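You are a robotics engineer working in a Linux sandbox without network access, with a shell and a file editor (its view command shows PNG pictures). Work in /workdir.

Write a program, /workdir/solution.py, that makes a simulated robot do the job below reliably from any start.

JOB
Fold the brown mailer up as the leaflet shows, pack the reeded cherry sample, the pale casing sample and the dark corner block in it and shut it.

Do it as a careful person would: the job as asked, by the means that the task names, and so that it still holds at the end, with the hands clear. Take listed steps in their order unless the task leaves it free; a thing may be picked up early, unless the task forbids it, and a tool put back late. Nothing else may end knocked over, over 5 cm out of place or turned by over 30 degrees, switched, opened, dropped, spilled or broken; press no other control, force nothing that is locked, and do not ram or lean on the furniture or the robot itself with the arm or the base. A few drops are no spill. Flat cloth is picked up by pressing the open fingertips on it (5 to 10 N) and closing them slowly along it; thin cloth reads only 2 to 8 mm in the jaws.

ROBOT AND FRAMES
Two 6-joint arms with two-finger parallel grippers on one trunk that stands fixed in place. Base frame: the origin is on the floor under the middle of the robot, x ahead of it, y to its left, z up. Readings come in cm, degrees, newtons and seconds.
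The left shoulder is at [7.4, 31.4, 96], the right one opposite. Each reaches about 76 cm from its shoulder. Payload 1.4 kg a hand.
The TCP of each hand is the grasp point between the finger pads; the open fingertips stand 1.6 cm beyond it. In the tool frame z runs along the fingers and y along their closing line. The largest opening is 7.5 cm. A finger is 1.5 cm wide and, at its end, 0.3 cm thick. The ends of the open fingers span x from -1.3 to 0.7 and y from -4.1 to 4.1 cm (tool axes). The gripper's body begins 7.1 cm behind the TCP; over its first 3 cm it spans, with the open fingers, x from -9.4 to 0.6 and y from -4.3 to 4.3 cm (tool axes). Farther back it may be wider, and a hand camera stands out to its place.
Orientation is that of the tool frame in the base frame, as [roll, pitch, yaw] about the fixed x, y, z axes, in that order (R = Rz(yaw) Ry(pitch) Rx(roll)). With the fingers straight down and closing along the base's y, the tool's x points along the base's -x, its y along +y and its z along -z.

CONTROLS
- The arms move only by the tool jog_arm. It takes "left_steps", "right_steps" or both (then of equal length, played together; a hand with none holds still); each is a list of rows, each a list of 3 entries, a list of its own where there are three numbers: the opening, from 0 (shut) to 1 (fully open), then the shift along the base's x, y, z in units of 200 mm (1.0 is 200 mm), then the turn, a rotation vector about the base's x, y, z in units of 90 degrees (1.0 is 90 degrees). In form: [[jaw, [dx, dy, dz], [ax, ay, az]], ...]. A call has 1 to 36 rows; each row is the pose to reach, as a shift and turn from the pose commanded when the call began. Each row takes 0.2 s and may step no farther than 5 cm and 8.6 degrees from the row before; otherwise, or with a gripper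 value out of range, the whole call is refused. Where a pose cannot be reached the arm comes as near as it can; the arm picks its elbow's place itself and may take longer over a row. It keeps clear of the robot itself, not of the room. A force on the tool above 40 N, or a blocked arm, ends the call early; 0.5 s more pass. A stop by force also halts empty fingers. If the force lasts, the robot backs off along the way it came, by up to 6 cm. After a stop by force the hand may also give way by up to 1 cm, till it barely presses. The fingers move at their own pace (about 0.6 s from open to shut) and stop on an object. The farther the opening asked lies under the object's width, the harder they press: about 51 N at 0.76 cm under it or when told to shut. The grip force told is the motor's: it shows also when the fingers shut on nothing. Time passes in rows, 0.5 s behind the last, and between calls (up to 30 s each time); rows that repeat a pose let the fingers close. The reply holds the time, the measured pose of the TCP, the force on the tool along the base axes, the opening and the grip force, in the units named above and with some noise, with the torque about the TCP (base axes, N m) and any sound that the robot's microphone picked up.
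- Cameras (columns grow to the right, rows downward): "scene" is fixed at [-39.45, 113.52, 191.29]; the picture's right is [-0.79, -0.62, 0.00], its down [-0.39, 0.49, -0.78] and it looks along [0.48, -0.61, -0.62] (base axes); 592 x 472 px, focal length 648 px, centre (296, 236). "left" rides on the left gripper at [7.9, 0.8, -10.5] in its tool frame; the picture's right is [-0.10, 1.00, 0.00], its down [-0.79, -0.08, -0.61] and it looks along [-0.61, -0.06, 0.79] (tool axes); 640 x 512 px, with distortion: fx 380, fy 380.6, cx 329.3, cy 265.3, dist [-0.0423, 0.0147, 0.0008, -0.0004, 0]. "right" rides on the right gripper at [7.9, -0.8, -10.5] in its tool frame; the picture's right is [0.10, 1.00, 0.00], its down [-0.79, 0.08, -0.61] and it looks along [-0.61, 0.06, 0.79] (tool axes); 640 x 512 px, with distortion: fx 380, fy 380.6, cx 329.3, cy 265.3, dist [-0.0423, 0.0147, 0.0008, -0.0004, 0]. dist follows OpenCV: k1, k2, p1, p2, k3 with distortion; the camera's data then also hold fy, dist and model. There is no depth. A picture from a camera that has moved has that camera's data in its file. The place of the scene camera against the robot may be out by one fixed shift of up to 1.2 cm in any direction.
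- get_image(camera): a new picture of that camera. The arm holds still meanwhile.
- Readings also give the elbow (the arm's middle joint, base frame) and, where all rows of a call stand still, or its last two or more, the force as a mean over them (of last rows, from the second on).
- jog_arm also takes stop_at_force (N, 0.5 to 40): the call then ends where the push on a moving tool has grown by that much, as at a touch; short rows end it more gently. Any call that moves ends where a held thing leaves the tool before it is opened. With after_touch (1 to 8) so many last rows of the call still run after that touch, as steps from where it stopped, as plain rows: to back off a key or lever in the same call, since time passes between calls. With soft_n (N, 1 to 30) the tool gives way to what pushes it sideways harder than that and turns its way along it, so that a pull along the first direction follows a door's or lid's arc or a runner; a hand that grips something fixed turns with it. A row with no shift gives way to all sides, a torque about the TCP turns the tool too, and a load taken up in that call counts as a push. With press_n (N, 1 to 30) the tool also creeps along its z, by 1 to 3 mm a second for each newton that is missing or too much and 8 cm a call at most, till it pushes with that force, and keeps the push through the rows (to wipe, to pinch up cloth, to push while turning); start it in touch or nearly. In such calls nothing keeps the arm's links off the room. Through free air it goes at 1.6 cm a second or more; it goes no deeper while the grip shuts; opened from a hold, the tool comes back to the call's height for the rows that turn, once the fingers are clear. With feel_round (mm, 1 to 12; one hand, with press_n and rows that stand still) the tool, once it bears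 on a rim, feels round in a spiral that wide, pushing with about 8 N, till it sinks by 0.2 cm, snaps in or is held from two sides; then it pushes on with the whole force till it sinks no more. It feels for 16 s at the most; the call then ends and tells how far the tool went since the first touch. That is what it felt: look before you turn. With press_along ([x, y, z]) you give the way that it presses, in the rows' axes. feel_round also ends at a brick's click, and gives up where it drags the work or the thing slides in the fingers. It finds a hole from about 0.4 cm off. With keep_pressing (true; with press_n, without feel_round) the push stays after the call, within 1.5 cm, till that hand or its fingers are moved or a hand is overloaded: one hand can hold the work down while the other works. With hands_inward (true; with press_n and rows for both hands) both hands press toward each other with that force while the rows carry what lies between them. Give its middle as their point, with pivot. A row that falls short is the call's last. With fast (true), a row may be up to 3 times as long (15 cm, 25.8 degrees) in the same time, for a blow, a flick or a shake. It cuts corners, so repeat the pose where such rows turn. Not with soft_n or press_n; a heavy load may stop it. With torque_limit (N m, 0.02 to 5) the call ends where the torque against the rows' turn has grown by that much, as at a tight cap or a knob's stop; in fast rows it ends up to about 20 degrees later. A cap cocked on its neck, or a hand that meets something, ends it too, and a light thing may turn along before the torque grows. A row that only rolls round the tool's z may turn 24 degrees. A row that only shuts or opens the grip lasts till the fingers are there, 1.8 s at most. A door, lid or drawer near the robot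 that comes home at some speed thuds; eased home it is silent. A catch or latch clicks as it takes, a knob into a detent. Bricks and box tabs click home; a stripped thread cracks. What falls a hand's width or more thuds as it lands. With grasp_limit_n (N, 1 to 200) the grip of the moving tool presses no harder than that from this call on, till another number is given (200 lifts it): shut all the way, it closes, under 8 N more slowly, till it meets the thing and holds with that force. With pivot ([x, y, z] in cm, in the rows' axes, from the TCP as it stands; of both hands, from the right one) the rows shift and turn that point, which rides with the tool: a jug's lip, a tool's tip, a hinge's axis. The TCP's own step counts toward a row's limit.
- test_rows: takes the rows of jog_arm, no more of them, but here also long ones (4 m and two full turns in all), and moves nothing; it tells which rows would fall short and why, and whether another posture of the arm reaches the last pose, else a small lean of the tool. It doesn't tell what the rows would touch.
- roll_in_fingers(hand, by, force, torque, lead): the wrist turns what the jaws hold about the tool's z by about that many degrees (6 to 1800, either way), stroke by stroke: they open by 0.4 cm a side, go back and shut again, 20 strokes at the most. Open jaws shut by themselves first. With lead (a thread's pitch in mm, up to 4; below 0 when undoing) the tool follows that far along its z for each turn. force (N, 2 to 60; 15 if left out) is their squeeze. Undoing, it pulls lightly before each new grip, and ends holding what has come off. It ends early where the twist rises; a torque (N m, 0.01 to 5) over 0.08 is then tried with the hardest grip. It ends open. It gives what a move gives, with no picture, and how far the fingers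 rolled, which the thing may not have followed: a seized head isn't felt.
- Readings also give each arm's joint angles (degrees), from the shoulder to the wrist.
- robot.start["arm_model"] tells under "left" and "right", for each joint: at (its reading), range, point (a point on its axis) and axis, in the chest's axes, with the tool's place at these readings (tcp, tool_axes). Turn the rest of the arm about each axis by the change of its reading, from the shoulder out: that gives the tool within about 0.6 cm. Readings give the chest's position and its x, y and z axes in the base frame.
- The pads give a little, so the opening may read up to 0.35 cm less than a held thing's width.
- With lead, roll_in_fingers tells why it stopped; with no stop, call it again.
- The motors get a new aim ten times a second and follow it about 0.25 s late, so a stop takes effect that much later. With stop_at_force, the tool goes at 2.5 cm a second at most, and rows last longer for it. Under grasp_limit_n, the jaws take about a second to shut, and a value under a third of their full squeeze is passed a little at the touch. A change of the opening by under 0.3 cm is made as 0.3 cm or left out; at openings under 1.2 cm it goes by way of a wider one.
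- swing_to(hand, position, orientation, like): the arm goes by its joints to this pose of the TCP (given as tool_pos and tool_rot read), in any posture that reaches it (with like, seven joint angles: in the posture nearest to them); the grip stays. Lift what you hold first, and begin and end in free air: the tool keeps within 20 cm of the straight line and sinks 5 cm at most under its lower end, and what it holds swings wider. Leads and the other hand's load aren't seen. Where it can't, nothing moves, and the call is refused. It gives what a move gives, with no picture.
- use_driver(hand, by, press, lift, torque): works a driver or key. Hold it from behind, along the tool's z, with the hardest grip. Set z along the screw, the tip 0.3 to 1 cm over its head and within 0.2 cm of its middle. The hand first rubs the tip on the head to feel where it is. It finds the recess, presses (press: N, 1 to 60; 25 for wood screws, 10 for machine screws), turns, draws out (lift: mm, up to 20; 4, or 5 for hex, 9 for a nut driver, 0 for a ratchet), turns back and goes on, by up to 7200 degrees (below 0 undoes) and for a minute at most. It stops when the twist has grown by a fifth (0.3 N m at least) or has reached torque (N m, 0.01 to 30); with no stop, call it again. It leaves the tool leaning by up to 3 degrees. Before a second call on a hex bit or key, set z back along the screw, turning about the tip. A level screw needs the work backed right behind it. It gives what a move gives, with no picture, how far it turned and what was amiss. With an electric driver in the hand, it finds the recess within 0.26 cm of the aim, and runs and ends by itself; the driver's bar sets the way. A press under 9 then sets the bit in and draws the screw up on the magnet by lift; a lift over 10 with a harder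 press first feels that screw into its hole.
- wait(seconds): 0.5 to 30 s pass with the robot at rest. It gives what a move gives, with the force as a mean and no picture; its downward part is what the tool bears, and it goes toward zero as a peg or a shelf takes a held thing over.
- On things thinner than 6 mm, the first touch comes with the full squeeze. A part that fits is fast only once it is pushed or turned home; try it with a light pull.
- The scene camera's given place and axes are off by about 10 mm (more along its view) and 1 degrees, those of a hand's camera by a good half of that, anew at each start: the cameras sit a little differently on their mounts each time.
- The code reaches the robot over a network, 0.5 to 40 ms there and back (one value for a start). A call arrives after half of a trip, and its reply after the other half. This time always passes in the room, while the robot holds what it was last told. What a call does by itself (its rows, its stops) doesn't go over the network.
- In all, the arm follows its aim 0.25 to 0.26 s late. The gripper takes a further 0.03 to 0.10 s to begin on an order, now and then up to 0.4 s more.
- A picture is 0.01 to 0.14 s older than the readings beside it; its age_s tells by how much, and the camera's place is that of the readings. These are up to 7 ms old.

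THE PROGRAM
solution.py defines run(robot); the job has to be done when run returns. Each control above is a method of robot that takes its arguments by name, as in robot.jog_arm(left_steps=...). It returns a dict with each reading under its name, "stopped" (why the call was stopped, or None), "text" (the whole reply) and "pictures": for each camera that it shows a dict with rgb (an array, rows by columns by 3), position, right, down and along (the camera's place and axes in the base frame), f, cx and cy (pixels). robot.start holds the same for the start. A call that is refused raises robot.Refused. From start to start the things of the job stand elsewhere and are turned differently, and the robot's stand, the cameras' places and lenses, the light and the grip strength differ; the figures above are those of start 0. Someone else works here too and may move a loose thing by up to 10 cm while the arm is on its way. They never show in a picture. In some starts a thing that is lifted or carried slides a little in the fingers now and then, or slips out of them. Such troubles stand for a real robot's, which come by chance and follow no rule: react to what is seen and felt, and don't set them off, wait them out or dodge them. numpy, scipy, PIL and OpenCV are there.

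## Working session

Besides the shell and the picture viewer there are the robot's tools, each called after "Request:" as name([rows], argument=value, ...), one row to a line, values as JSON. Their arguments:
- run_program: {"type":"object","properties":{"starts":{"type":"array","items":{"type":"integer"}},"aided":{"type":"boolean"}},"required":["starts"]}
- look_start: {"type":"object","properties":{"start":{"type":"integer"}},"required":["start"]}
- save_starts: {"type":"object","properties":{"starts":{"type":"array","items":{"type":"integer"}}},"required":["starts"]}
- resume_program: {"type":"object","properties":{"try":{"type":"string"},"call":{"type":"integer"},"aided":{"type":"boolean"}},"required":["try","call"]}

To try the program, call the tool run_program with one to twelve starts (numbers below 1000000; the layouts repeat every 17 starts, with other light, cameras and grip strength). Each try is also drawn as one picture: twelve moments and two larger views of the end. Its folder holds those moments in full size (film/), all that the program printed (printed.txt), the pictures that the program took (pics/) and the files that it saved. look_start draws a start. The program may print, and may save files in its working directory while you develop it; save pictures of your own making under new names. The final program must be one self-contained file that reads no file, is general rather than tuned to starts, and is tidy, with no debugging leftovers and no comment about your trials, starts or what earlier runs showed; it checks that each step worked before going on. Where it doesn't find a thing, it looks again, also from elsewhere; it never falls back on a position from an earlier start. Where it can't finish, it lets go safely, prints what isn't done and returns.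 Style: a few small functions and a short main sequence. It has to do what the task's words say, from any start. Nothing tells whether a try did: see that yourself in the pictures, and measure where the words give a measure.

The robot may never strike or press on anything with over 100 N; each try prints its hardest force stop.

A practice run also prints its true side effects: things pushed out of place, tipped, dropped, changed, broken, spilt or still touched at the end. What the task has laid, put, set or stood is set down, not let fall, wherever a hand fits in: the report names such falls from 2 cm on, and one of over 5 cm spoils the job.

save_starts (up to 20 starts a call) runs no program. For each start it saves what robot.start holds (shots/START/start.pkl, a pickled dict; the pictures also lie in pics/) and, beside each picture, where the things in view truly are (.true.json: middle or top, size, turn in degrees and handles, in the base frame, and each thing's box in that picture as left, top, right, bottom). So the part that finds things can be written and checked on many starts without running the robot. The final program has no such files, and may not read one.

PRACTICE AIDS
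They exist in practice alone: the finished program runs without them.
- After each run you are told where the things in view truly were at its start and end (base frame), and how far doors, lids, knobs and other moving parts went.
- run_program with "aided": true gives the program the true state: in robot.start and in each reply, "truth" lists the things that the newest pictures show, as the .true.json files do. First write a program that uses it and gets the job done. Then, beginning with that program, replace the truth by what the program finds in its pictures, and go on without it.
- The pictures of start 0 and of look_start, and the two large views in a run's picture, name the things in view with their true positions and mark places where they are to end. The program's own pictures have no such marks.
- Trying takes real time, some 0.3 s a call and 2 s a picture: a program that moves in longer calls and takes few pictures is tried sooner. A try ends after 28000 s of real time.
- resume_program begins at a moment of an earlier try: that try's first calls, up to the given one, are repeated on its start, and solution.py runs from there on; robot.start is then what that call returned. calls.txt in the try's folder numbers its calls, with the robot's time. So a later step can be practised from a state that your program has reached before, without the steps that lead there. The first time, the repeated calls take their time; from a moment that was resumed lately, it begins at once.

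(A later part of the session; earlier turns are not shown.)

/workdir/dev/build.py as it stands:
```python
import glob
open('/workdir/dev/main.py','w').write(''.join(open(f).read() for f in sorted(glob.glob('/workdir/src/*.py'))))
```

```bash
cd /workdir && cat dev/sol_drive.py && python dev/build.py && wc -l dev/main.py && cp dev/sol_drive.py solution.py
```

```text
import sys; sys.path.insert(0,'/workdir/dev')
from drv import *
def run(robot): drive(robot,steps())
1640 dev/main.py
```

```bash
cd /workdir && cat src/a_core.py
```

```text
"""Folds the brown mailer, packs the three wood samples in it and shuts it.

Lengths are in cm, angles in degrees and forces in N. Places are given in the robot's base
frame, but with heights counted from the table top.
"""
import contextlib
import itertools
import re
from collections import namedtuple

import cv2
import numpy as np
from scipy.ndimage import gaussian_filter1d, map_coordinates
from scipy.optimize import least_squares
from scipy.spatial.transform import Rotation

HANDS = ('left', 'right')
SIGN = {'left': 1, 'right': -1}
OTHER = {'left': 'right', 'right': 'left'}
TABLE_HEIGHT = 74  # nominal; the calibration takes up the difference


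class Trouble(Exception):
    """A step did not go as it should."""


class Hitch(Trouble):
    """A move was stopped, refused or out of reach."""


# ---------------------------------------------------------------- geometry

X, Y, Z = np.eye(3)
ORIGIN = np.zeros(3)
inv, norm = np.linalg.inv, np.linalg.norm


def vec(*values):
    return np.array(values, float)


def cos(angle):
    return np.cos(np.radians(angle))


def sin(angle):
    return np.sin(np.radians(angle))


def unit(v):
    return v / (norm(v, axis=-1, keepdims=True) + 1e-12)


def wrap(angle, period=360):
    return (angle + period / 2) % period - period / 2


def bearing(v):
    return np.degrees(np.arctan2(v[1], v[0]))


def rot(axis, angle):
    x, y, z = axis
    cross = np.array([[0, -z, y], [z, 0, -x], [-y, x, 0]])
    return np.eye(3) + sin(angle) * cross + (1 - cos(angle)) * cross @ cross


def rotvec(R):
    return Rotation.from_matrix(R).as_rotvec(degrees=True)


def pose(p=ORIGIN, R=np.eye(3)):
    T = np.eye(4)
    T[:3, :3], T[:3, 3] = R, p
    return T


def twist(v):
    """The pose of a shift v[:3] and a rotation vector v[3:]."""
    return pose(v[:3], rot(unit(v[3:]), norm(v[3:])))


def flat_pose(x, y, yaw=0):
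    return pose([x, y, 0], rot(Z, yaw))


def spoke(angle):
    """The way a panel points, outward and up, when it is raised by this angle."""
    return vec(cos(angle), 0, sin(angle))


def hinged(point, axis, angle):
    R = rot(axis, angle)
    return pose(point - R @ point, R)


def apply(T, points):
    return np.asarray(points, float) @ T[:3, :3].T + T[:3, 3]


def difference(a, b):
    """Shift and rotation vector that lead from pose a to pose b."""
    return b[:3, 3] - a[:3, 3], rotvec(b[:3, :3] @ a[:3, :3].T)


def blend(a, b, share):
    shift, turn = difference(a, b)
    return pose(a[:3, 3] + shift * share, rot(unit(turn), norm(turn) * share) @ a[:3, :3])


# ---------------------------------------------------------------- hand poses

# A waypoint: the pose T of a point of the hand (counted from between the fingertips), the force
# that the hand is to exert there, and the gap between the fingers.
Way = namedtuple('Way', 'T point push gap')
FULL_GAP = 7.5


def tool(tilt=0, lean=0, spin=0, yaw=0):
    """Fingers down and the camera on the robot's side; then the camera is spun toward the middle,
    and the top of the hand is leaned toward the robot and tilted outward."""
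    down = np.column_stack([-Y, -X, -Z])
    return rot(Y, tilt) @ rot(Z, yaw) @ rot(X, lean) @ rot(Z, -spin) @ down


def pad(gap, x=0):
    """The tip of the outer finger, which with spin -90 is the far one; -pad() is the other."""
    return vec(x, -gap / 2, 0)


class Side:
    """Makes waypoints in one hand's half of the table, so that a step serves for either hand.

    Its axes are outward, away from the robot and up, squared to the given pose."""

    def __init__(self, hand, centre):
        quarters = round(bearing(centre[:, 0]) / 90) + 1
        self.hand = hand
        self.mirror = np.diag([1, -SIGN[hand], 1, 1])
        self.frame = centre @ pose(R=rot(Z, -90 * quarters) @ np.diag([-SIGN[hand], 1, 1]))

    def __call__(self, p, R, push=ORIGIN, gap=0, point=ORIGIN):
        return Way(self.frame @ pose(p, R) @ self.mirror, self.mirror[:3, :3] @ point,
                   self.frame[:3, :3] @ push, gap)

    def local(self, p):
        return apply(inv(self.frame), p)


# ---------------------------------------------------------------- arms

TIP = pose([0, 0, 1.6])
JOINT_RANGE = vec([-148, -88, 2, -88, 2, -118], [173, 118, 175, 88, 178, 118])
WORK_RANGE = vec([-140, -80, 25, -84, 6, -114], [165, 112, 168, 84, 174, 114])
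STIFFNESS = vec(80, 80, 80, 10, 10, 10)  # N m / rad
FRICTION = vec(.2, .75, .45, .35, .35, .35)  # by how much a moving joint trails its aim


def shoulder(hand):
    return vec(6, 30 * SIGN[hand])


def forward(hand, q):
    """The pose between the fingertips for joint angles q, with each joint's place and axis."""
    s = SIGN[hand]
    points = vec([6, 0, 91.91], [8, 0, 96], [8, 0, 122.4], [32.5, 0, 128.4], [39.9, 0, 132.35],
                 [43.43, 0, 128.4], [58.13, 0, 124]) + [0, 30 * s, -TABLE_HEIGHT]
    T, places, axes = np.eye(4), [], []
    for point, axis, angle in zip(points, (-s * Z, Y, Y, Y, s * Z, -s * X), q - [0, 0, 90, 0, 90, 0]):
        places.append(apply(T, point))
        axes.append(T[:3, :3] @ axis)
        T = T @ hinged(point, axis, angle)
    return T @ pose(points[6], rot(Y, 90)), np.array(places), np.array(axes)


def inverse(hand, goal, q, point, limits):
    """Joint angles near q that bring the hand's point to the goal, and by how much they miss."""
    for _ in range(40):
        T, places, axes = forward(hand, q)
        T = T @ pose(point)
        shift, turn = difference(T, goal)
        miss = np.r_[shift, 5 * np.radians(turn)]
        jacobian = np.vstack([np.cross(axes, T[:3, 3] - places).T, 5 * axes.T])
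        for _ in range(3):
            step = np.degrees(np.linalg.solve(jacobian.T @ jacobian + .3 * np.eye(6), jacobian.T @ miss))
            jacobian[:, (q <= limits[0]) & (step < 0) | (q >= limits[1]) & (step > 0)] = 0
        q = np.clip(q + step / max(1, abs(step).max() / 15), *limits)
        if abs(step).max() < .02:
            break
    return q, norm(miss)


class Arm:
    """One arm, with the errors of its readings and the give and friction of its joints."""

    def __init__(self, hand, start):
        self.hand = hand
        self.errors = np.zeros(15)  # of the joint zeros, the camera mount and the shoulder's place
        self.heading, self.point = np.zeros(6), ORIGIN
        self.read(start)
        self.mount = inv(self.reading @ TIP) @ camera_pose(start['pictures'][hand])
        self.sent, self.goal, self.bias = self.reading, self.q, np.zeros(6)
        self.gap, self.push = min(self.opening, FULL_GAP), ORIGIN
        self.adrift = True  # whether the robot's commanded pose is only roughly known

    def read(self, reply):
        p, angles, joints, self.opening = (
            reply[f'{self.hand}_{key}'] for key in ('tool_pos', 'tool_rot', 'joint angles', 'opening'))
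        self.reading = pose(p - TABLE_HEIGHT * Z, Rotation.from_euler('xyz', angles, degrees=True).as_matrix())
        self.q = inverse(self.hand, self.reading @ TIP, np.delete(joints, 2), ORIGIN, JOINT_RANGE)[0]

    def tip(self, q, errors=None):
        errors = self.errors if errors is None else errors
        return pose(errors[12:]) @ forward(self.hand, q + errors[:6])[0]

    def camera(self, q, errors=None):
        errors = self.errors if errors is None else errors
        return self.tip(q, errors) @ self.mount @ twist(errors[6:12])

    def place(self):
        """Where the point of the last waypoint has got to."""
        return apply(self.tip(self.q), self.point)

    def solve(self, T, point, q=None):
        if q is None:
            q = vec(-SIGN[self.hand] * bearing(T[:2, 3] - shoulder(self.hand)), 40, 90, 45, 90, 0)
        zeros = self.errors[:6]
        q, miss = inverse(self.hand, pose(-self.errors[12:]) @ T, q + zeros, point, WORK_RANGE + zeros)
        return q - zeros, miss

    def reaches(self, way):
        q, miss = self.solve(way.T, way.point)
        return miss < .1 and q[2] > 33

    def row(self, q, motion):
        """The command that brings the joints to q against their friction and the wanted push."""
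        self.heading = np.where(abs(motion) > .04, np.sign(motion), self.heading)
        T, places, axes = forward(self.hand, q)
        give = np.degrees(np.cross(axes, apply(T, self.point) - places) @ self.push / 100 / STIFFNESS)
        aim = np.clip(q + self.bias + self.heading * FRICTION + give, *JOINT_RANGE)
        return forward(self.hand, aim)[0] @ inv(TIP), self.gap

    def plan(self, ways, step, turn):
        rows, before = [], self.q
        for way in ways:
            start, push, gap = self.tip(self.goal) @ pose(way.point), self.push, self.gap
            shift, angle = difference(start, way.T)
            count = int(np.ceil(max(1, norm(shift) / step, norm(angle) / turn, norm(way.push - push) / 3)))
            self.point = way.point
            for share in np.arange(1, count + 1) / count:
                q, miss = self.solve(blend(start, way.T, share), way.point, self.goal)
                if miss > 1.5:
                    raise Hitch(f'the {self.hand} hand does not reach {way.T[:3, 3].round()}')
                self.push, self.gap = push + (way.push - push) * share, gap + (way.gap - gap) * share
                rows.append(self.row(q, q - before))
                self.goal = before = q
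        return rows

    def correct(self, tolerance):
        """Rows that aim beyond the goal by part of what is still missing."""
        if norm(difference(self.tip(self.q), self.tip(self.goal))[0]) <= tolerance:
            return []
        lag = self.goal - self.q
        lag[abs(lag) <= [.04, .04, .06, .1, .12, .3]] = 0
        change, rows = lag * np.where(np.sign(lag) == self.heading, .3, .05), []
        for _ in range(2):
            self.bias = np.clip(self.bias + change, -8, 8)
            rows.append(self.row(self.goal, lag))
        return rows


class Rig:
    """The robot: moves its hands along waypoints and takes pictures."""

    def __init__(self, robot):
        self.robot, self.clicks = robot, 0
        self.arms = {hand: Arm(hand, robot.start) for hand in HANDS}

    def call(self, control, **arguments):
        try:
            reply = getattr(self.robot, control)(**arguments)
        except self.robot.Refused as refusal:
            raise Hitch(f'{control} was refused: {refusal}')
        self.clicks += str(reply.get('heard')).count('click')
        for hand, arm in self.arms.items():
            if f'{hand}_tool_pos' in reply:
                arm.read(reply)
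        return reply

    def wait(self, seconds):
        self.call('wait', seconds=seconds)

    def look(self, hand):
        """Takes a picture. As the hand is in free air then, its commanded pose is set anew if need be."""
        arm = self.arms[hand]
        if arm.adrift:
            angles = Rotation.from_matrix(arm.sent[:3, :3]).as_euler('xyz', degrees=True)
            self.call('swing_to', hand=hand, position=(arm.sent[:3, 3] + TABLE_HEIGHT * Z).tolist(),
                      orientation=angles.tolist(), like=np.insert(arm.q, 2, 0).tolist())
            arm.adrift = False
        return Picture(self.call('get_image', camera=hand)['pictures'][hand], arm.camera(arm.q))

    def jaws(self, hand, gap, force=200):
        """Moves the fingers alone, and limits their force from now on."""
        self.arms[hand].gap = gap
        self.play({hand: [(self.arms[hand].sent, gap)] * 5}, grasp_limit_n=force)

    def relax(self, *hands):
        """Forgets the corrections that were made for a load."""
        for hand in hands or HANDS:
            self.arms[hand].bias = np.zeros(6)

    def go(self, hand, *ways, **options):
        self.move({hand: ways}, **options)

    def move(self, paths, step=2.5, turn=7, within=None, tries=4):
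        """Moves along the paths; with `within`, closes in on their ends to that distance."""
        try:
            self.play({hand: self.arms[hand].plan(ways, step, turn) for hand, ways in paths.items()})
            for _ in range(tries if within else 0):
                self.play({hand: self.arms[hand].correct(within) for hand in paths})
        except Hitch:
            self.relax(*paths)
            for hand in paths:
                self.arms[hand].goal, self.arms[hand].push = self.arms[hand].q, ORIGIN
            raise

    def play(self, rows, **options):
        """Plays the hands' rows together, split up to the robot's limits."""
        hands = [hand for hand in rows if rows[hand]]
        fine, before = [], [self.arms[hand].sent for hand in hands]
        for i in range(max(map(len, rows.values()))):
            poses, gaps = zip(*(rows[hand][min(i, len(rows[hand]) - 1)] for hand in hands))
            count = 1 + int(max(max(norm(shift) / 4.8, norm(turn) / 8.3)
                                for shift, turn in map(difference, before, poses)))
            fine += [[(blend(a, b, (k + 1) / count), gap) for a, b, gap in zip(before, poses, gaps)]
                     for k in range(count)]
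            before = poses
        for first in range(0, len(fine), 36):
            steps = {}
            for hand, part in zip(hands, zip(*fine[first:first + 36])):
                arm = self.arms[hand]
                changes = [(gap, *difference(arm.sent, T)) for T, gap in part]
                steps[f'{hand}_steps'] = [[float(np.clip(gap / FULL_GAP, 0, 1)), (shift / 20).tolist(),
                                           (turn / 90).tolist()] for gap, shift, turn in changes]
                arm.sent = part[-1][0]
            reply = self.call('jog_arm', **steps, **options)
            stop = reply['stopped'] or next((key for key in reply if 'out of reach' in key), None)
            if stop:
                for hand in hands:
                    self.arms[hand].sent, self.arms[hand].adrift = self.arms[hand].reading, True
                if 'held thing left' not in stop:
                    raise Hitch(stop)
                done = first + int(re.search(r'row (\d+)', stop).group(1)) - 1
                return self.play(dict(zip(hands, zip(*fine[done:]))))
```

Request:
run_program(starts=[15,16,3,19], aided=true)

```text
start 15: the program ran to its end; ended at 1065 s after 574 calls; force stops 0; side effects: none; picture: runs/105_start15/film.png
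truly, at the start (base frame, cm): brown mailer middle [40.0, -18.6, 74.1], turned -177.0 degrees; reeded cherry sample middle [42.7, 8.7, 74.9], turned 152.0 degrees; brown mailer inside top [40.0, -19.0, 74.3], turned -177.0 degrees; pale casing sample middle [36.4, 22.7, 74.9], turned -48.0 degrees; dark corner block middle [36.3, -53.6, 74.9], turned -108.0 degrees; brown mailer right back ear middle [28.4, -27.9, 74.1], turned to 0.0 degrees (shut 90.0, open 0.0); brown mailer right outer wall middle [27.0, -19.2, 74.1], turned to -0.0 degrees (shut 90.0, open 0.0); brown mailer right wall top middle [23.5, -19.4, 74.1], turned to 0.0 degrees (shut 90.0, open 0.0); brown mailer back wall middle [40.4, -27.4, 74.1], turned to -0.0 degrees (shut 90.0, open 0.0); brown mailer right front ear middle [27.6, -10.5, 74.1], turned to -0.0 degrees (shut 90.0, open 0.0); brown mailer right inner wall middle [20.1, -19.6, 74.1], turned to 0.0 degrees (shut 90.0, open 0.0); brown mailer right lid wing middle [29.8, -36.6, 74.1], turned to 0.0 degrees (shut 90.0, open 0.0); brown mailer lid middle [40.8, -36.0, 74.1], turned to -0.0 degrees (shut 90.0, open 0.0); brown mailer front wall middle [39.6, -9.9, 74.1], turned to 0.0 degrees (shut 90.0, open 0.0); brown mailer left back ear middle [52.4, -26.7, 74.1], turned to 0.0 degrees (shut 90.0, open 0.0); brown mailer left outer wall middle [53.0, -18.0, 74.1], turned to -0.0 degrees (shut 90.0, open 0.0)
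truly, at the end (base frame, cm): brown mailer middle [43.1, 0.6, 74.1], turned -85.0 degrees; reeded cherry sample middle [43.5, 5.5, 75.2], turned -87.0 degrees; brown mailer inside top [43.5, 0.6, 74.3], turned -85.0 degrees; pale casing sample middle [43.6, -4.1, 75.2], turned -87.0 degrees; dark corner block middle [42.4, 0.7, 75.2], turned -87.0 degrees; brown mailer left wall top middle [42.3, 10.0, 80.5], turned to 89.5 degrees (shut 90.0, open 0.0); brown mailer left outer wall middle [42.3, 10.4, 77.3], turned to 89.6 degrees (shut 90.0, open 0.0); brown mailer right wall top middle [43.9, -8.9, 80.4], turned to 91.4 degrees (shut 90.0, open 0.0); brown mailer left inner wall middle [42.4, 9.7, 77.4], turned to 89.9 degrees (shut 90.0, open 0.0); brown mailer left lid wing middle [42.5, 9.3, 77.9], turned to 89.0 degrees (shut 90.0, open 0.0); brown mailer right outer wall middle [44.0, -9.3, 77.3], turned to 89.6 degrees (shut 90.0, open 0.0); brown mailer right inner wall middle [43.9, -8.6, 77.3], turned to 88.0 degrees (shut 90.0, open 0.0); brown mailer right lid wing middle [44.0, -8.0, 77.9], turned to 92.2 degrees (shut 90.0, open 0.0); brown mailer right back ear middle [47.0, -8.7, 77.1], turned to 89.5 degrees (shut 90.0, open 0.0); brown mailer lid middle [43.2, 0.6, 80.2], turned to 91.5 degrees (shut 90.0, open 0.0); brown mailer front wall middle [37.5, 0.1, 77.3], turned to 89.4 degrees (shut 90.0, open 0.0)
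truly, parts that move: brown mailer right back ear turns from 90 (shut) to 0 (open) degrees: 0 at the start, -78.2 to 153.8 on the way, 89.5 at the end; brown mailer right outer wall turns from 90 (shut) to 0 (open) degrees: -0 at the start, -0 to 90.4 on the way, 89.6 at the end; brown mailer right wall top turns from 90 (shut) to 0 (open) degrees: 0 at the start, -0.1 to 151.9 on the way, 91.4 at the end; brown mailer back wall turns from 90 (shut) to 0 (open) degrees: -0 at the start, -0.1 to 161.1 on the way, 90.9 at the end; brown mailer right front ear turns from 90 (shut) to 0 (open) degrees: -0 at the start, -0 to 145 on the way, 89.5 at the end; brown mailer right inner wall turns from 90 (shut) to 0 (open) degrees: 0 at the start, 0 to 103.3 on the way, 88 at the end; brown mailer right lid wing turns from 90 (shut) to 0 (open) degrees: 0 at the start, 0 to 156.1 on the way, 92.2 at the end; brown mailer lid turns from 90 (shut) to 0 (open) degrees: -0 at the start, -6.6 to 91.5 on the way, 91.5 at the end
survey 32; make_room 159; fold_back_wall 209; fold_front_wall 218; fold_right_side 312; fold_left_side 391; pack_samples 470; fold_wings 514; close_box 574; real 1614 sim 1065

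start 16: the program ran to its end; ended at 1120 s after 578 calls; force stops 0; side effects: none; picture: runs/105_start16/film.png
truly, at the start (base frame, cm): brown mailer middle [41.6, -4.5, 74.1], turned -86.0 degrees; reeded cherry sample middle [33.2, 26.8, 74.9], turned 104.0 degrees; brown mailer inside top [42.0, -4.5, 74.3], turned -86.0 degrees; pale casing sample middle [57.8, 17.8, 74.9], turned -105.0 degrees; dark corner block middle [48.6, -40.5, 74.9], turned -137.0 degrees; brown mailer right front ear middle [33.8, -17.1, 74.1], turned to -0.0 degrees (shut 90.0, open 0.0); brown mailer right outer wall middle [42.5, -17.5, 74.1], turned to -0.0 degrees (shut 90.0, open 0.0); brown mailer right wall top middle [42.8, -20.9, 74.1], turned to 0.0 degrees (shut 90.0, open 0.0); brown mailer right inner wall middle [43.1, -24.4, 74.1], turned to 0.0 degrees (shut 90.0, open 0.0); brown mailer front wall middle [32.8, -5.2, 74.1], turned to 0.0 degrees (shut 90.0, open 0.0); brown mailer right back ear middle [51.1, -15.8, 74.1], turned to 0.0 degrees (shut 90.0, open 0.0); brown mailer left front ear middle [32.0, 6.8, 74.1], turned to -0.0 degrees (shut 90.0, open 0.0); brown mailer left inner wall middle [40.1, 15.4, 74.1], turned to 0.0 degrees (shut 90.0, open 0.0); brown mailer left wall top middle [40.3, 11.9, 74.1], turned to 0.0 degrees (shut 90.0, open 0.0); brown mailer left outer wall middle [40.6, 8.5, 74.1], turned to -0.0 degrees (shut 90.0, open 0.0); brown mailer back wall middle [50.4, -3.8, 74.1], turned to -0.0 degrees (shut 90.0, open 0.0)
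truly, at the end (base frame, cm): reeded cherry sample middle [44.2, 5.3, 75.2], turned 96.0 degrees; pale casing sample middle [43.6, -4.9, 75.2], turned -86.0 degrees; dark corner block middle [44.7, 0.2, 75.2], turned -87.0 degrees; brown mailer left wall top middle [44.5, 10.1, 80.4], turned to 91.1 degrees (shut 90.0, open 0.0); brown mailer left lid wing middle [44.3, 9.2, 78.7], turned to 90.1 degrees (shut 90.0, open 0.0); brown mailer left outer wall middle [44.4, 10.4, 77.3], turned to 89.6 degrees (shut 90.0, open 0.0); brown mailer right wall top middle [45.5, -8.9, 80.5], turned to 86.0 degrees (shut 90.0, open 0.0); brown mailer right lid wing middle [45.3, -8.1, 78.7], turned to 90.4 degrees (shut 90.0, open 0.0); brown mailer right outer wall middle [45.5, -9.3, 77.3], turned to 89.6 degrees (shut 90.0, open 0.0); brown mailer lid middle [45.1, 0.6, 81.1], turned to 83.1 degrees (shut 90.0, open 0.0); brown mailer right inner wall middle [45.5, -8.6, 77.4], turned to 93.3 degrees (shut 90.0, open 0.0); brown mailer back wall middle [50.6, 0.9, 77.3], turned to 90.6 degrees (shut 90.0, open 0.0); brown mailer tuck flap middle [39.7, 0.3, 78.8], turned to 95.7 degrees (shut 90.0, open 0.0); brown mailer front wall middle [39.3, 0.3, 77.3], turned to 89.7 degrees (shut 90.0, open 0.0); mailer leaflet middle [82.6, -21.4, 87.3], turned -92.0 degrees
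truly, parts that move: brown mailer right front ear turns from 90 (shut) to 0 (open) degrees: -0 at the start, -0.1 to 139.2 on the way, 89.5 at the end; brown mailer right outer wall turns from 90 (shut) to 0 (open) degrees: -0 at the start, -0.1 to 90.4 on the way, 89.6 at the end; brown mailer right wall top turns from 90 (shut) to 0 (open) degrees: 0 at the start, -0.2 to 145.9 on the way, 86 at the end; brown mailer right inner wall turns from 90 (shut) to 0 (open) degrees: 0 at the start, 0 to 110 on the way, 93.3 at the end; brown mailer front wall turns from 90 (shut) to 0 (open) degrees: 0 at the start, -1.3 to 90 on the way, 89.7 at the end; brown mailer right back ear turns from 90 (shut) to 0 (open) degrees: 0 at the start, -76.8 to 147.3 on the way, 89.5 at the end; brown mailer left front ear turns from 90 (shut) to 0 (open) degrees: -0 at the start, -0 to 145.7 on the way, 89.5 at the end; brown mailer left inner wall turns from 90 (shut) to 0 (open) degrees: 0 at the start, 0 to 106.4 on the way, 88.2 at the end
survey 32; make_room 136; fold_back_wall 187; fold_front_wall 194; fold_right_side 289; fold_left_side 368; pack_samples 449; fold_wings 491; FAIL 578 Trouble('the lid does not stay shut')
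real 1664 sim 1120

start 3: the program ran to its end; ended at 871 s after 506 calls; force stops 0; side effects: pale casing sample was let fall 4 cm into its place; picture: runs/105_start3/film.png
truly, at the start (base frame, cm): brown mailer middle [42.0, -12.2, 74.1], turned 154.0 degrees; reeded cherry sample middle [28.2, 23.0, 74.9], turned -88.0 degrees; brown mailer inside top [41.8, -12.6, 74.3], turned 154.0 degrees; pale casing sample middle [51.6, 15.7, 74.9], turned -150.0 degrees; dark corner block middle [40.3, -45.6, 74.9], turned -129.0 degrees; brown mailer back wall middle [38.1, -20.1, 74.1], turned to -0.0 degrees (shut 90.0, open 0.0); brown mailer lid middle [34.3, -27.9, 74.1], turned to -0.0 degrees (shut 90.0, open 0.0); brown mailer right lid wing middle [24.4, -23.1, 74.1], turned to 0.0 degrees (shut 90.0, open 0.0); brown mailer right back ear middle [27.4, -14.8, 74.1], turned to 0.0 degrees (shut 90.0, open 0.0); brown mailer tuck flap middle [30.7, -35.3, 74.1], turned to -0.0 degrees (shut 90.0, open 0.0); brown mailer right inner wall middle [24.1, -3.5, 74.1], turned to -0.0 degrees (shut 90.0, open 0.0); brown mailer right front ear middle [35.0, 0.8, 74.1], turned to -0.0 degrees (shut 90.0, open 0.0); brown mailer right outer wall middle [30.3, -6.5, 74.1], turned to -0.0 degrees (shut 90.0, open 0.0); brown mailer right wall top middle [27.1, -5.0, 74.1], turned to -0.0 degrees (shut 90.0, open 0.0); brown mailer left lid wing middle [44.2, -32.8, 74.1], turned to 0.0 degrees (shut 90.0, open 0.0); brown mailer left back ear middle [49.0, -25.3, 74.1], turned to 0.0 degrees (shut 90.0, open 0.0)
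truly, at the end (base frame, cm): brown mailer middle [34.8, -12.2, 79.5], turned -75.0 degrees; brown mailer inside top [35.0, -12.1, 79.2], turned -75.0 degrees; dark corner block middle [40.3, -45.6, 74.9], turned -129.0 degrees; brown mailer right front ear middle [39.3, -20.8, 83.4], turned to 89.5 degrees (shut 90.0, open 0.0); brown mailer right outer wall middle [40.3, -20.9, 80.4], turned to 89.6 degrees (shut 90.0, open 0.0); brown mailer right inner wall middle [40.2, -20.2, 80.4], turned to 91.2 degrees (shut 90.0, open 0.0); brown mailer front wall middle [36.2, -11.8, 85.8], turned to 89.5 degrees (shut 90.0, open 0.0); brown mailer right lid wing middle [50.3, -19.3, 76.9], turned to 0.1 degrees (shut 90.0, open 0.0); brown mailer lid middle [47.4, -8.7, 76.9], turned to -4.6 degrees (shut 90.0, open 0.0); brown mailer left outer wall middle [35.1, -1.8, 80.4], turned to 89.6 degrees (shut 90.0, open 0.0); brown mailer tuck flap middle [55.2, -6.6, 78.5], turned to -0.6 degrees (shut 90.0, open 0.0)
truly, parts that move: brown mailer back wall turns from 90 (shut) to 0 (open) degrees: -0 at the start, -0 to 161.1 on the way, 89.9 at the end; brown mailer lid turns from 90 (shut) to 0 (open) degrees: -0 at the start, -15.8 to 6.4 on the way, -4.6 at the end; brown mailer right lid wing turns from 90 (shut) to 0 (open) degrees: 0 at the start, 0 to 0.2 on the way, 0.1 at the end; brown mailer right back ear turns from 90 (shut) to 0 (open) degrees: 0 at the start, -78.1 to 147.8 on the way, 89.5 at the end; brown mailer tuck flap turns from 90 (shut) to 0 (open) degrees: -0 at the start, -0.6 to 1.5 on the way, -0.6 at the end; brown mailer right inner wall turns from 90 (shut) to 0 (open) degrees: -0 at the start, -0 to 107 on the way, 91.2 at the end;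 brown mailer right front ear turns from 90 (shut) to 0 (open) degrees: -0 at the start, -0 to 142.1 on the way, 89.5 at the end; brown mailer right outer wall turns from 90 (shut) to 0 (open) degrees: -0 at the start, -0.1 to 90.4 on the way, 89.6 at the end
survey 32; make_room 154; fold_back_wall 203; fold_front_wall 214; fold_right_side 301; fold_left_side 377; FAIL 506 Trouble('the pale casing sample was not found')
real 1324 sim 871

start 19: the program ran to its end; ended at 1001 s after 542 calls; force stops 0; side effects: none; picture: runs/105_start19/film.png
truly, at the start (base frame, cm): brown mailer middle [42.9, -18.8, 74.1], turned -111.0 degrees; reeded cherry sample middle [66.4, 21.1, 74.9], turned 87.0 degrees; brown mailer inside top [43.2, -19.0, 74.3], turned -111.0 degrees; pale casing sample middle [56.7, 12.7, 74.9], turned 16.0 degrees; dark corner block middle [37.6, -54.4, 74.9], turned -91.0 degrees; brown mailer right outer wall middle [38.1, -30.9, 74.1], turned to -0.0 degrees (shut 90.0, open 0.0); brown mailer right wall top middle [36.9, -34.2, 74.1], turned to 0.0 degrees (shut 90.0, open 0.0); brown mailer right front ear middle [30.4, -26.8, 74.1], turned to -0.0 degrees (shut 90.0, open 0.0); brown mailer right inner wall middle [35.6, -37.3, 74.1], turned to 0.0 degrees (shut 90.0, open 0.0); brown mailer right back ear middle [46.6, -33.1, 74.1], turned to 0.0 degrees (shut 90.0, open 0.0); brown mailer front wall middle [34.7, -15.6, 74.1], turned to 0.0 degrees (shut 90.0, open 0.0); brown mailer back wall middle [51.1, -22.0, 74.1], turned to -0.0 degrees (shut 90.0, open 0.0); brown mailer right lid wing middle [55.1, -35.5, 74.1], turned to 0.0 degrees (shut 90.0, open 0.0); brown mailer lid middle [59.1, -25.2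, 74.1], turned to -0.0 degrees (shut 90.0, open 0.0); brown mailer left front ear middle [39.2, -4.5, 74.1], turned to -0.0 degrees (shut 90.0, open 0.0); brown mailer left outer wall middle [47.6, -6.7, 74.1], turned to -0.0 degrees (shut 90.0, open 0.0)
truly, at the end (base frame, cm): brown mailer middle [42.6, 1.0, 74.1], turned -79.0 degrees; reeded cherry sample middle [41.0, 5.8, 75.2], turned 103.0 degrees; brown mailer inside top [43.0, 1.1, 74.3], turned -79.0 degrees; pale casing sample middle [43.5, -4.1, 75.2], turned 98.0 degrees; dark corner block middle [42.1, 0.6, 75.2], turned -80.0 degrees; brown mailer left wall top middle [40.8, 10.3, 80.5], turned to 90.0 degrees (shut 90.0, open 0.0); brown mailer left outer wall middle [40.7, 10.6, 77.3], turned to 89.6 degrees (shut 90.0, open 0.0); brown mailer left lid wing middle [41.1, 9.6, 77.9], turned to 89.3 degrees (shut 90.0, open 0.0); brown mailer right wall top middle [44.4, -8.4, 80.5], turned to 89.6 degrees (shut 90.0, open 0.0); brown mailer right outer wall middle [44.5, -8.7, 77.3], turned to 89.6 degrees (shut 90.0, open 0.0); brown mailer right inner wall middle [44.4, -8.0, 77.4], turned to 89.7 degrees (shut 90.0, open 0.0); brown mailer right lid wing middle [44.4, -7.4, 77.9], turned to 92.9 degrees (shut 90.0, open 0.0); brown mailer right back ear middle [47.5, -7.8, 77.1], turned to 89.5 degrees (shut 90.0, open 0.0); brown mailer lid middle [42.7, 1.0, 80.2], turned to 91.5 degrees (shut 90.0, open 0.0); brown mailer front wall middle [37.0, -0.1, 77.3], turned to 89.4 degrees (shut 90.0, open 0.0); brown mailer tuck flap middle [37.3, -0.1, 77.2], turned to 88.1 degrees (shut 90.0, open 0.0)
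truly, parts that move: brown mailer right outer wall turns from 90 (shut) to 0 (open) degrees: -0 at the start, -0 to 90.4 on the way, 89.6 at the end; brown mailer right wall top turns from 90 (shut) to 0 (open) degrees: 0 at the start, -0.3 to 149.6 on the way, 89.6 at the end; brown mailer right front ear turns from 90 (shut) to 0 (open) degrees: -0 at the start, -0.1 to 140.6 on the way, 89.5 at the end; brown mailer right inner wall turns from 90 (shut) to 0 (open) degrees: 0 at the start, 0 to 110.5 on the way, 89.7 at the end; brown mailer right back ear turns from 90 (shut) to 0 (open) degrees: 0 at the start, -76.9 to 147.5 on the way, 89.5 at the end; brown mailer front wall turns from 90 (shut) to 0 (open) degrees: 0 at the start, -0.6 to 90.8 on the way, 89.4 at the end; brown mailer back wall turns from 90 (shut) to 0 (open) degrees: -0 at the start, -0 to 160.8 on the way, 90.9 at the end; brown mailer right lid wing turns from 90 (shut) to 0 (open) degrees: 0 at the start, 0 to 158.3 on the way, 92.9 at the end
survey 30; make_room 133; fold_back_wall 183; fold_front_wall 191; fold_right_side 277; fold_left_side 357; pack_samples 434; fold_wings 479; close_box 542; real 1536 sim 1001
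```

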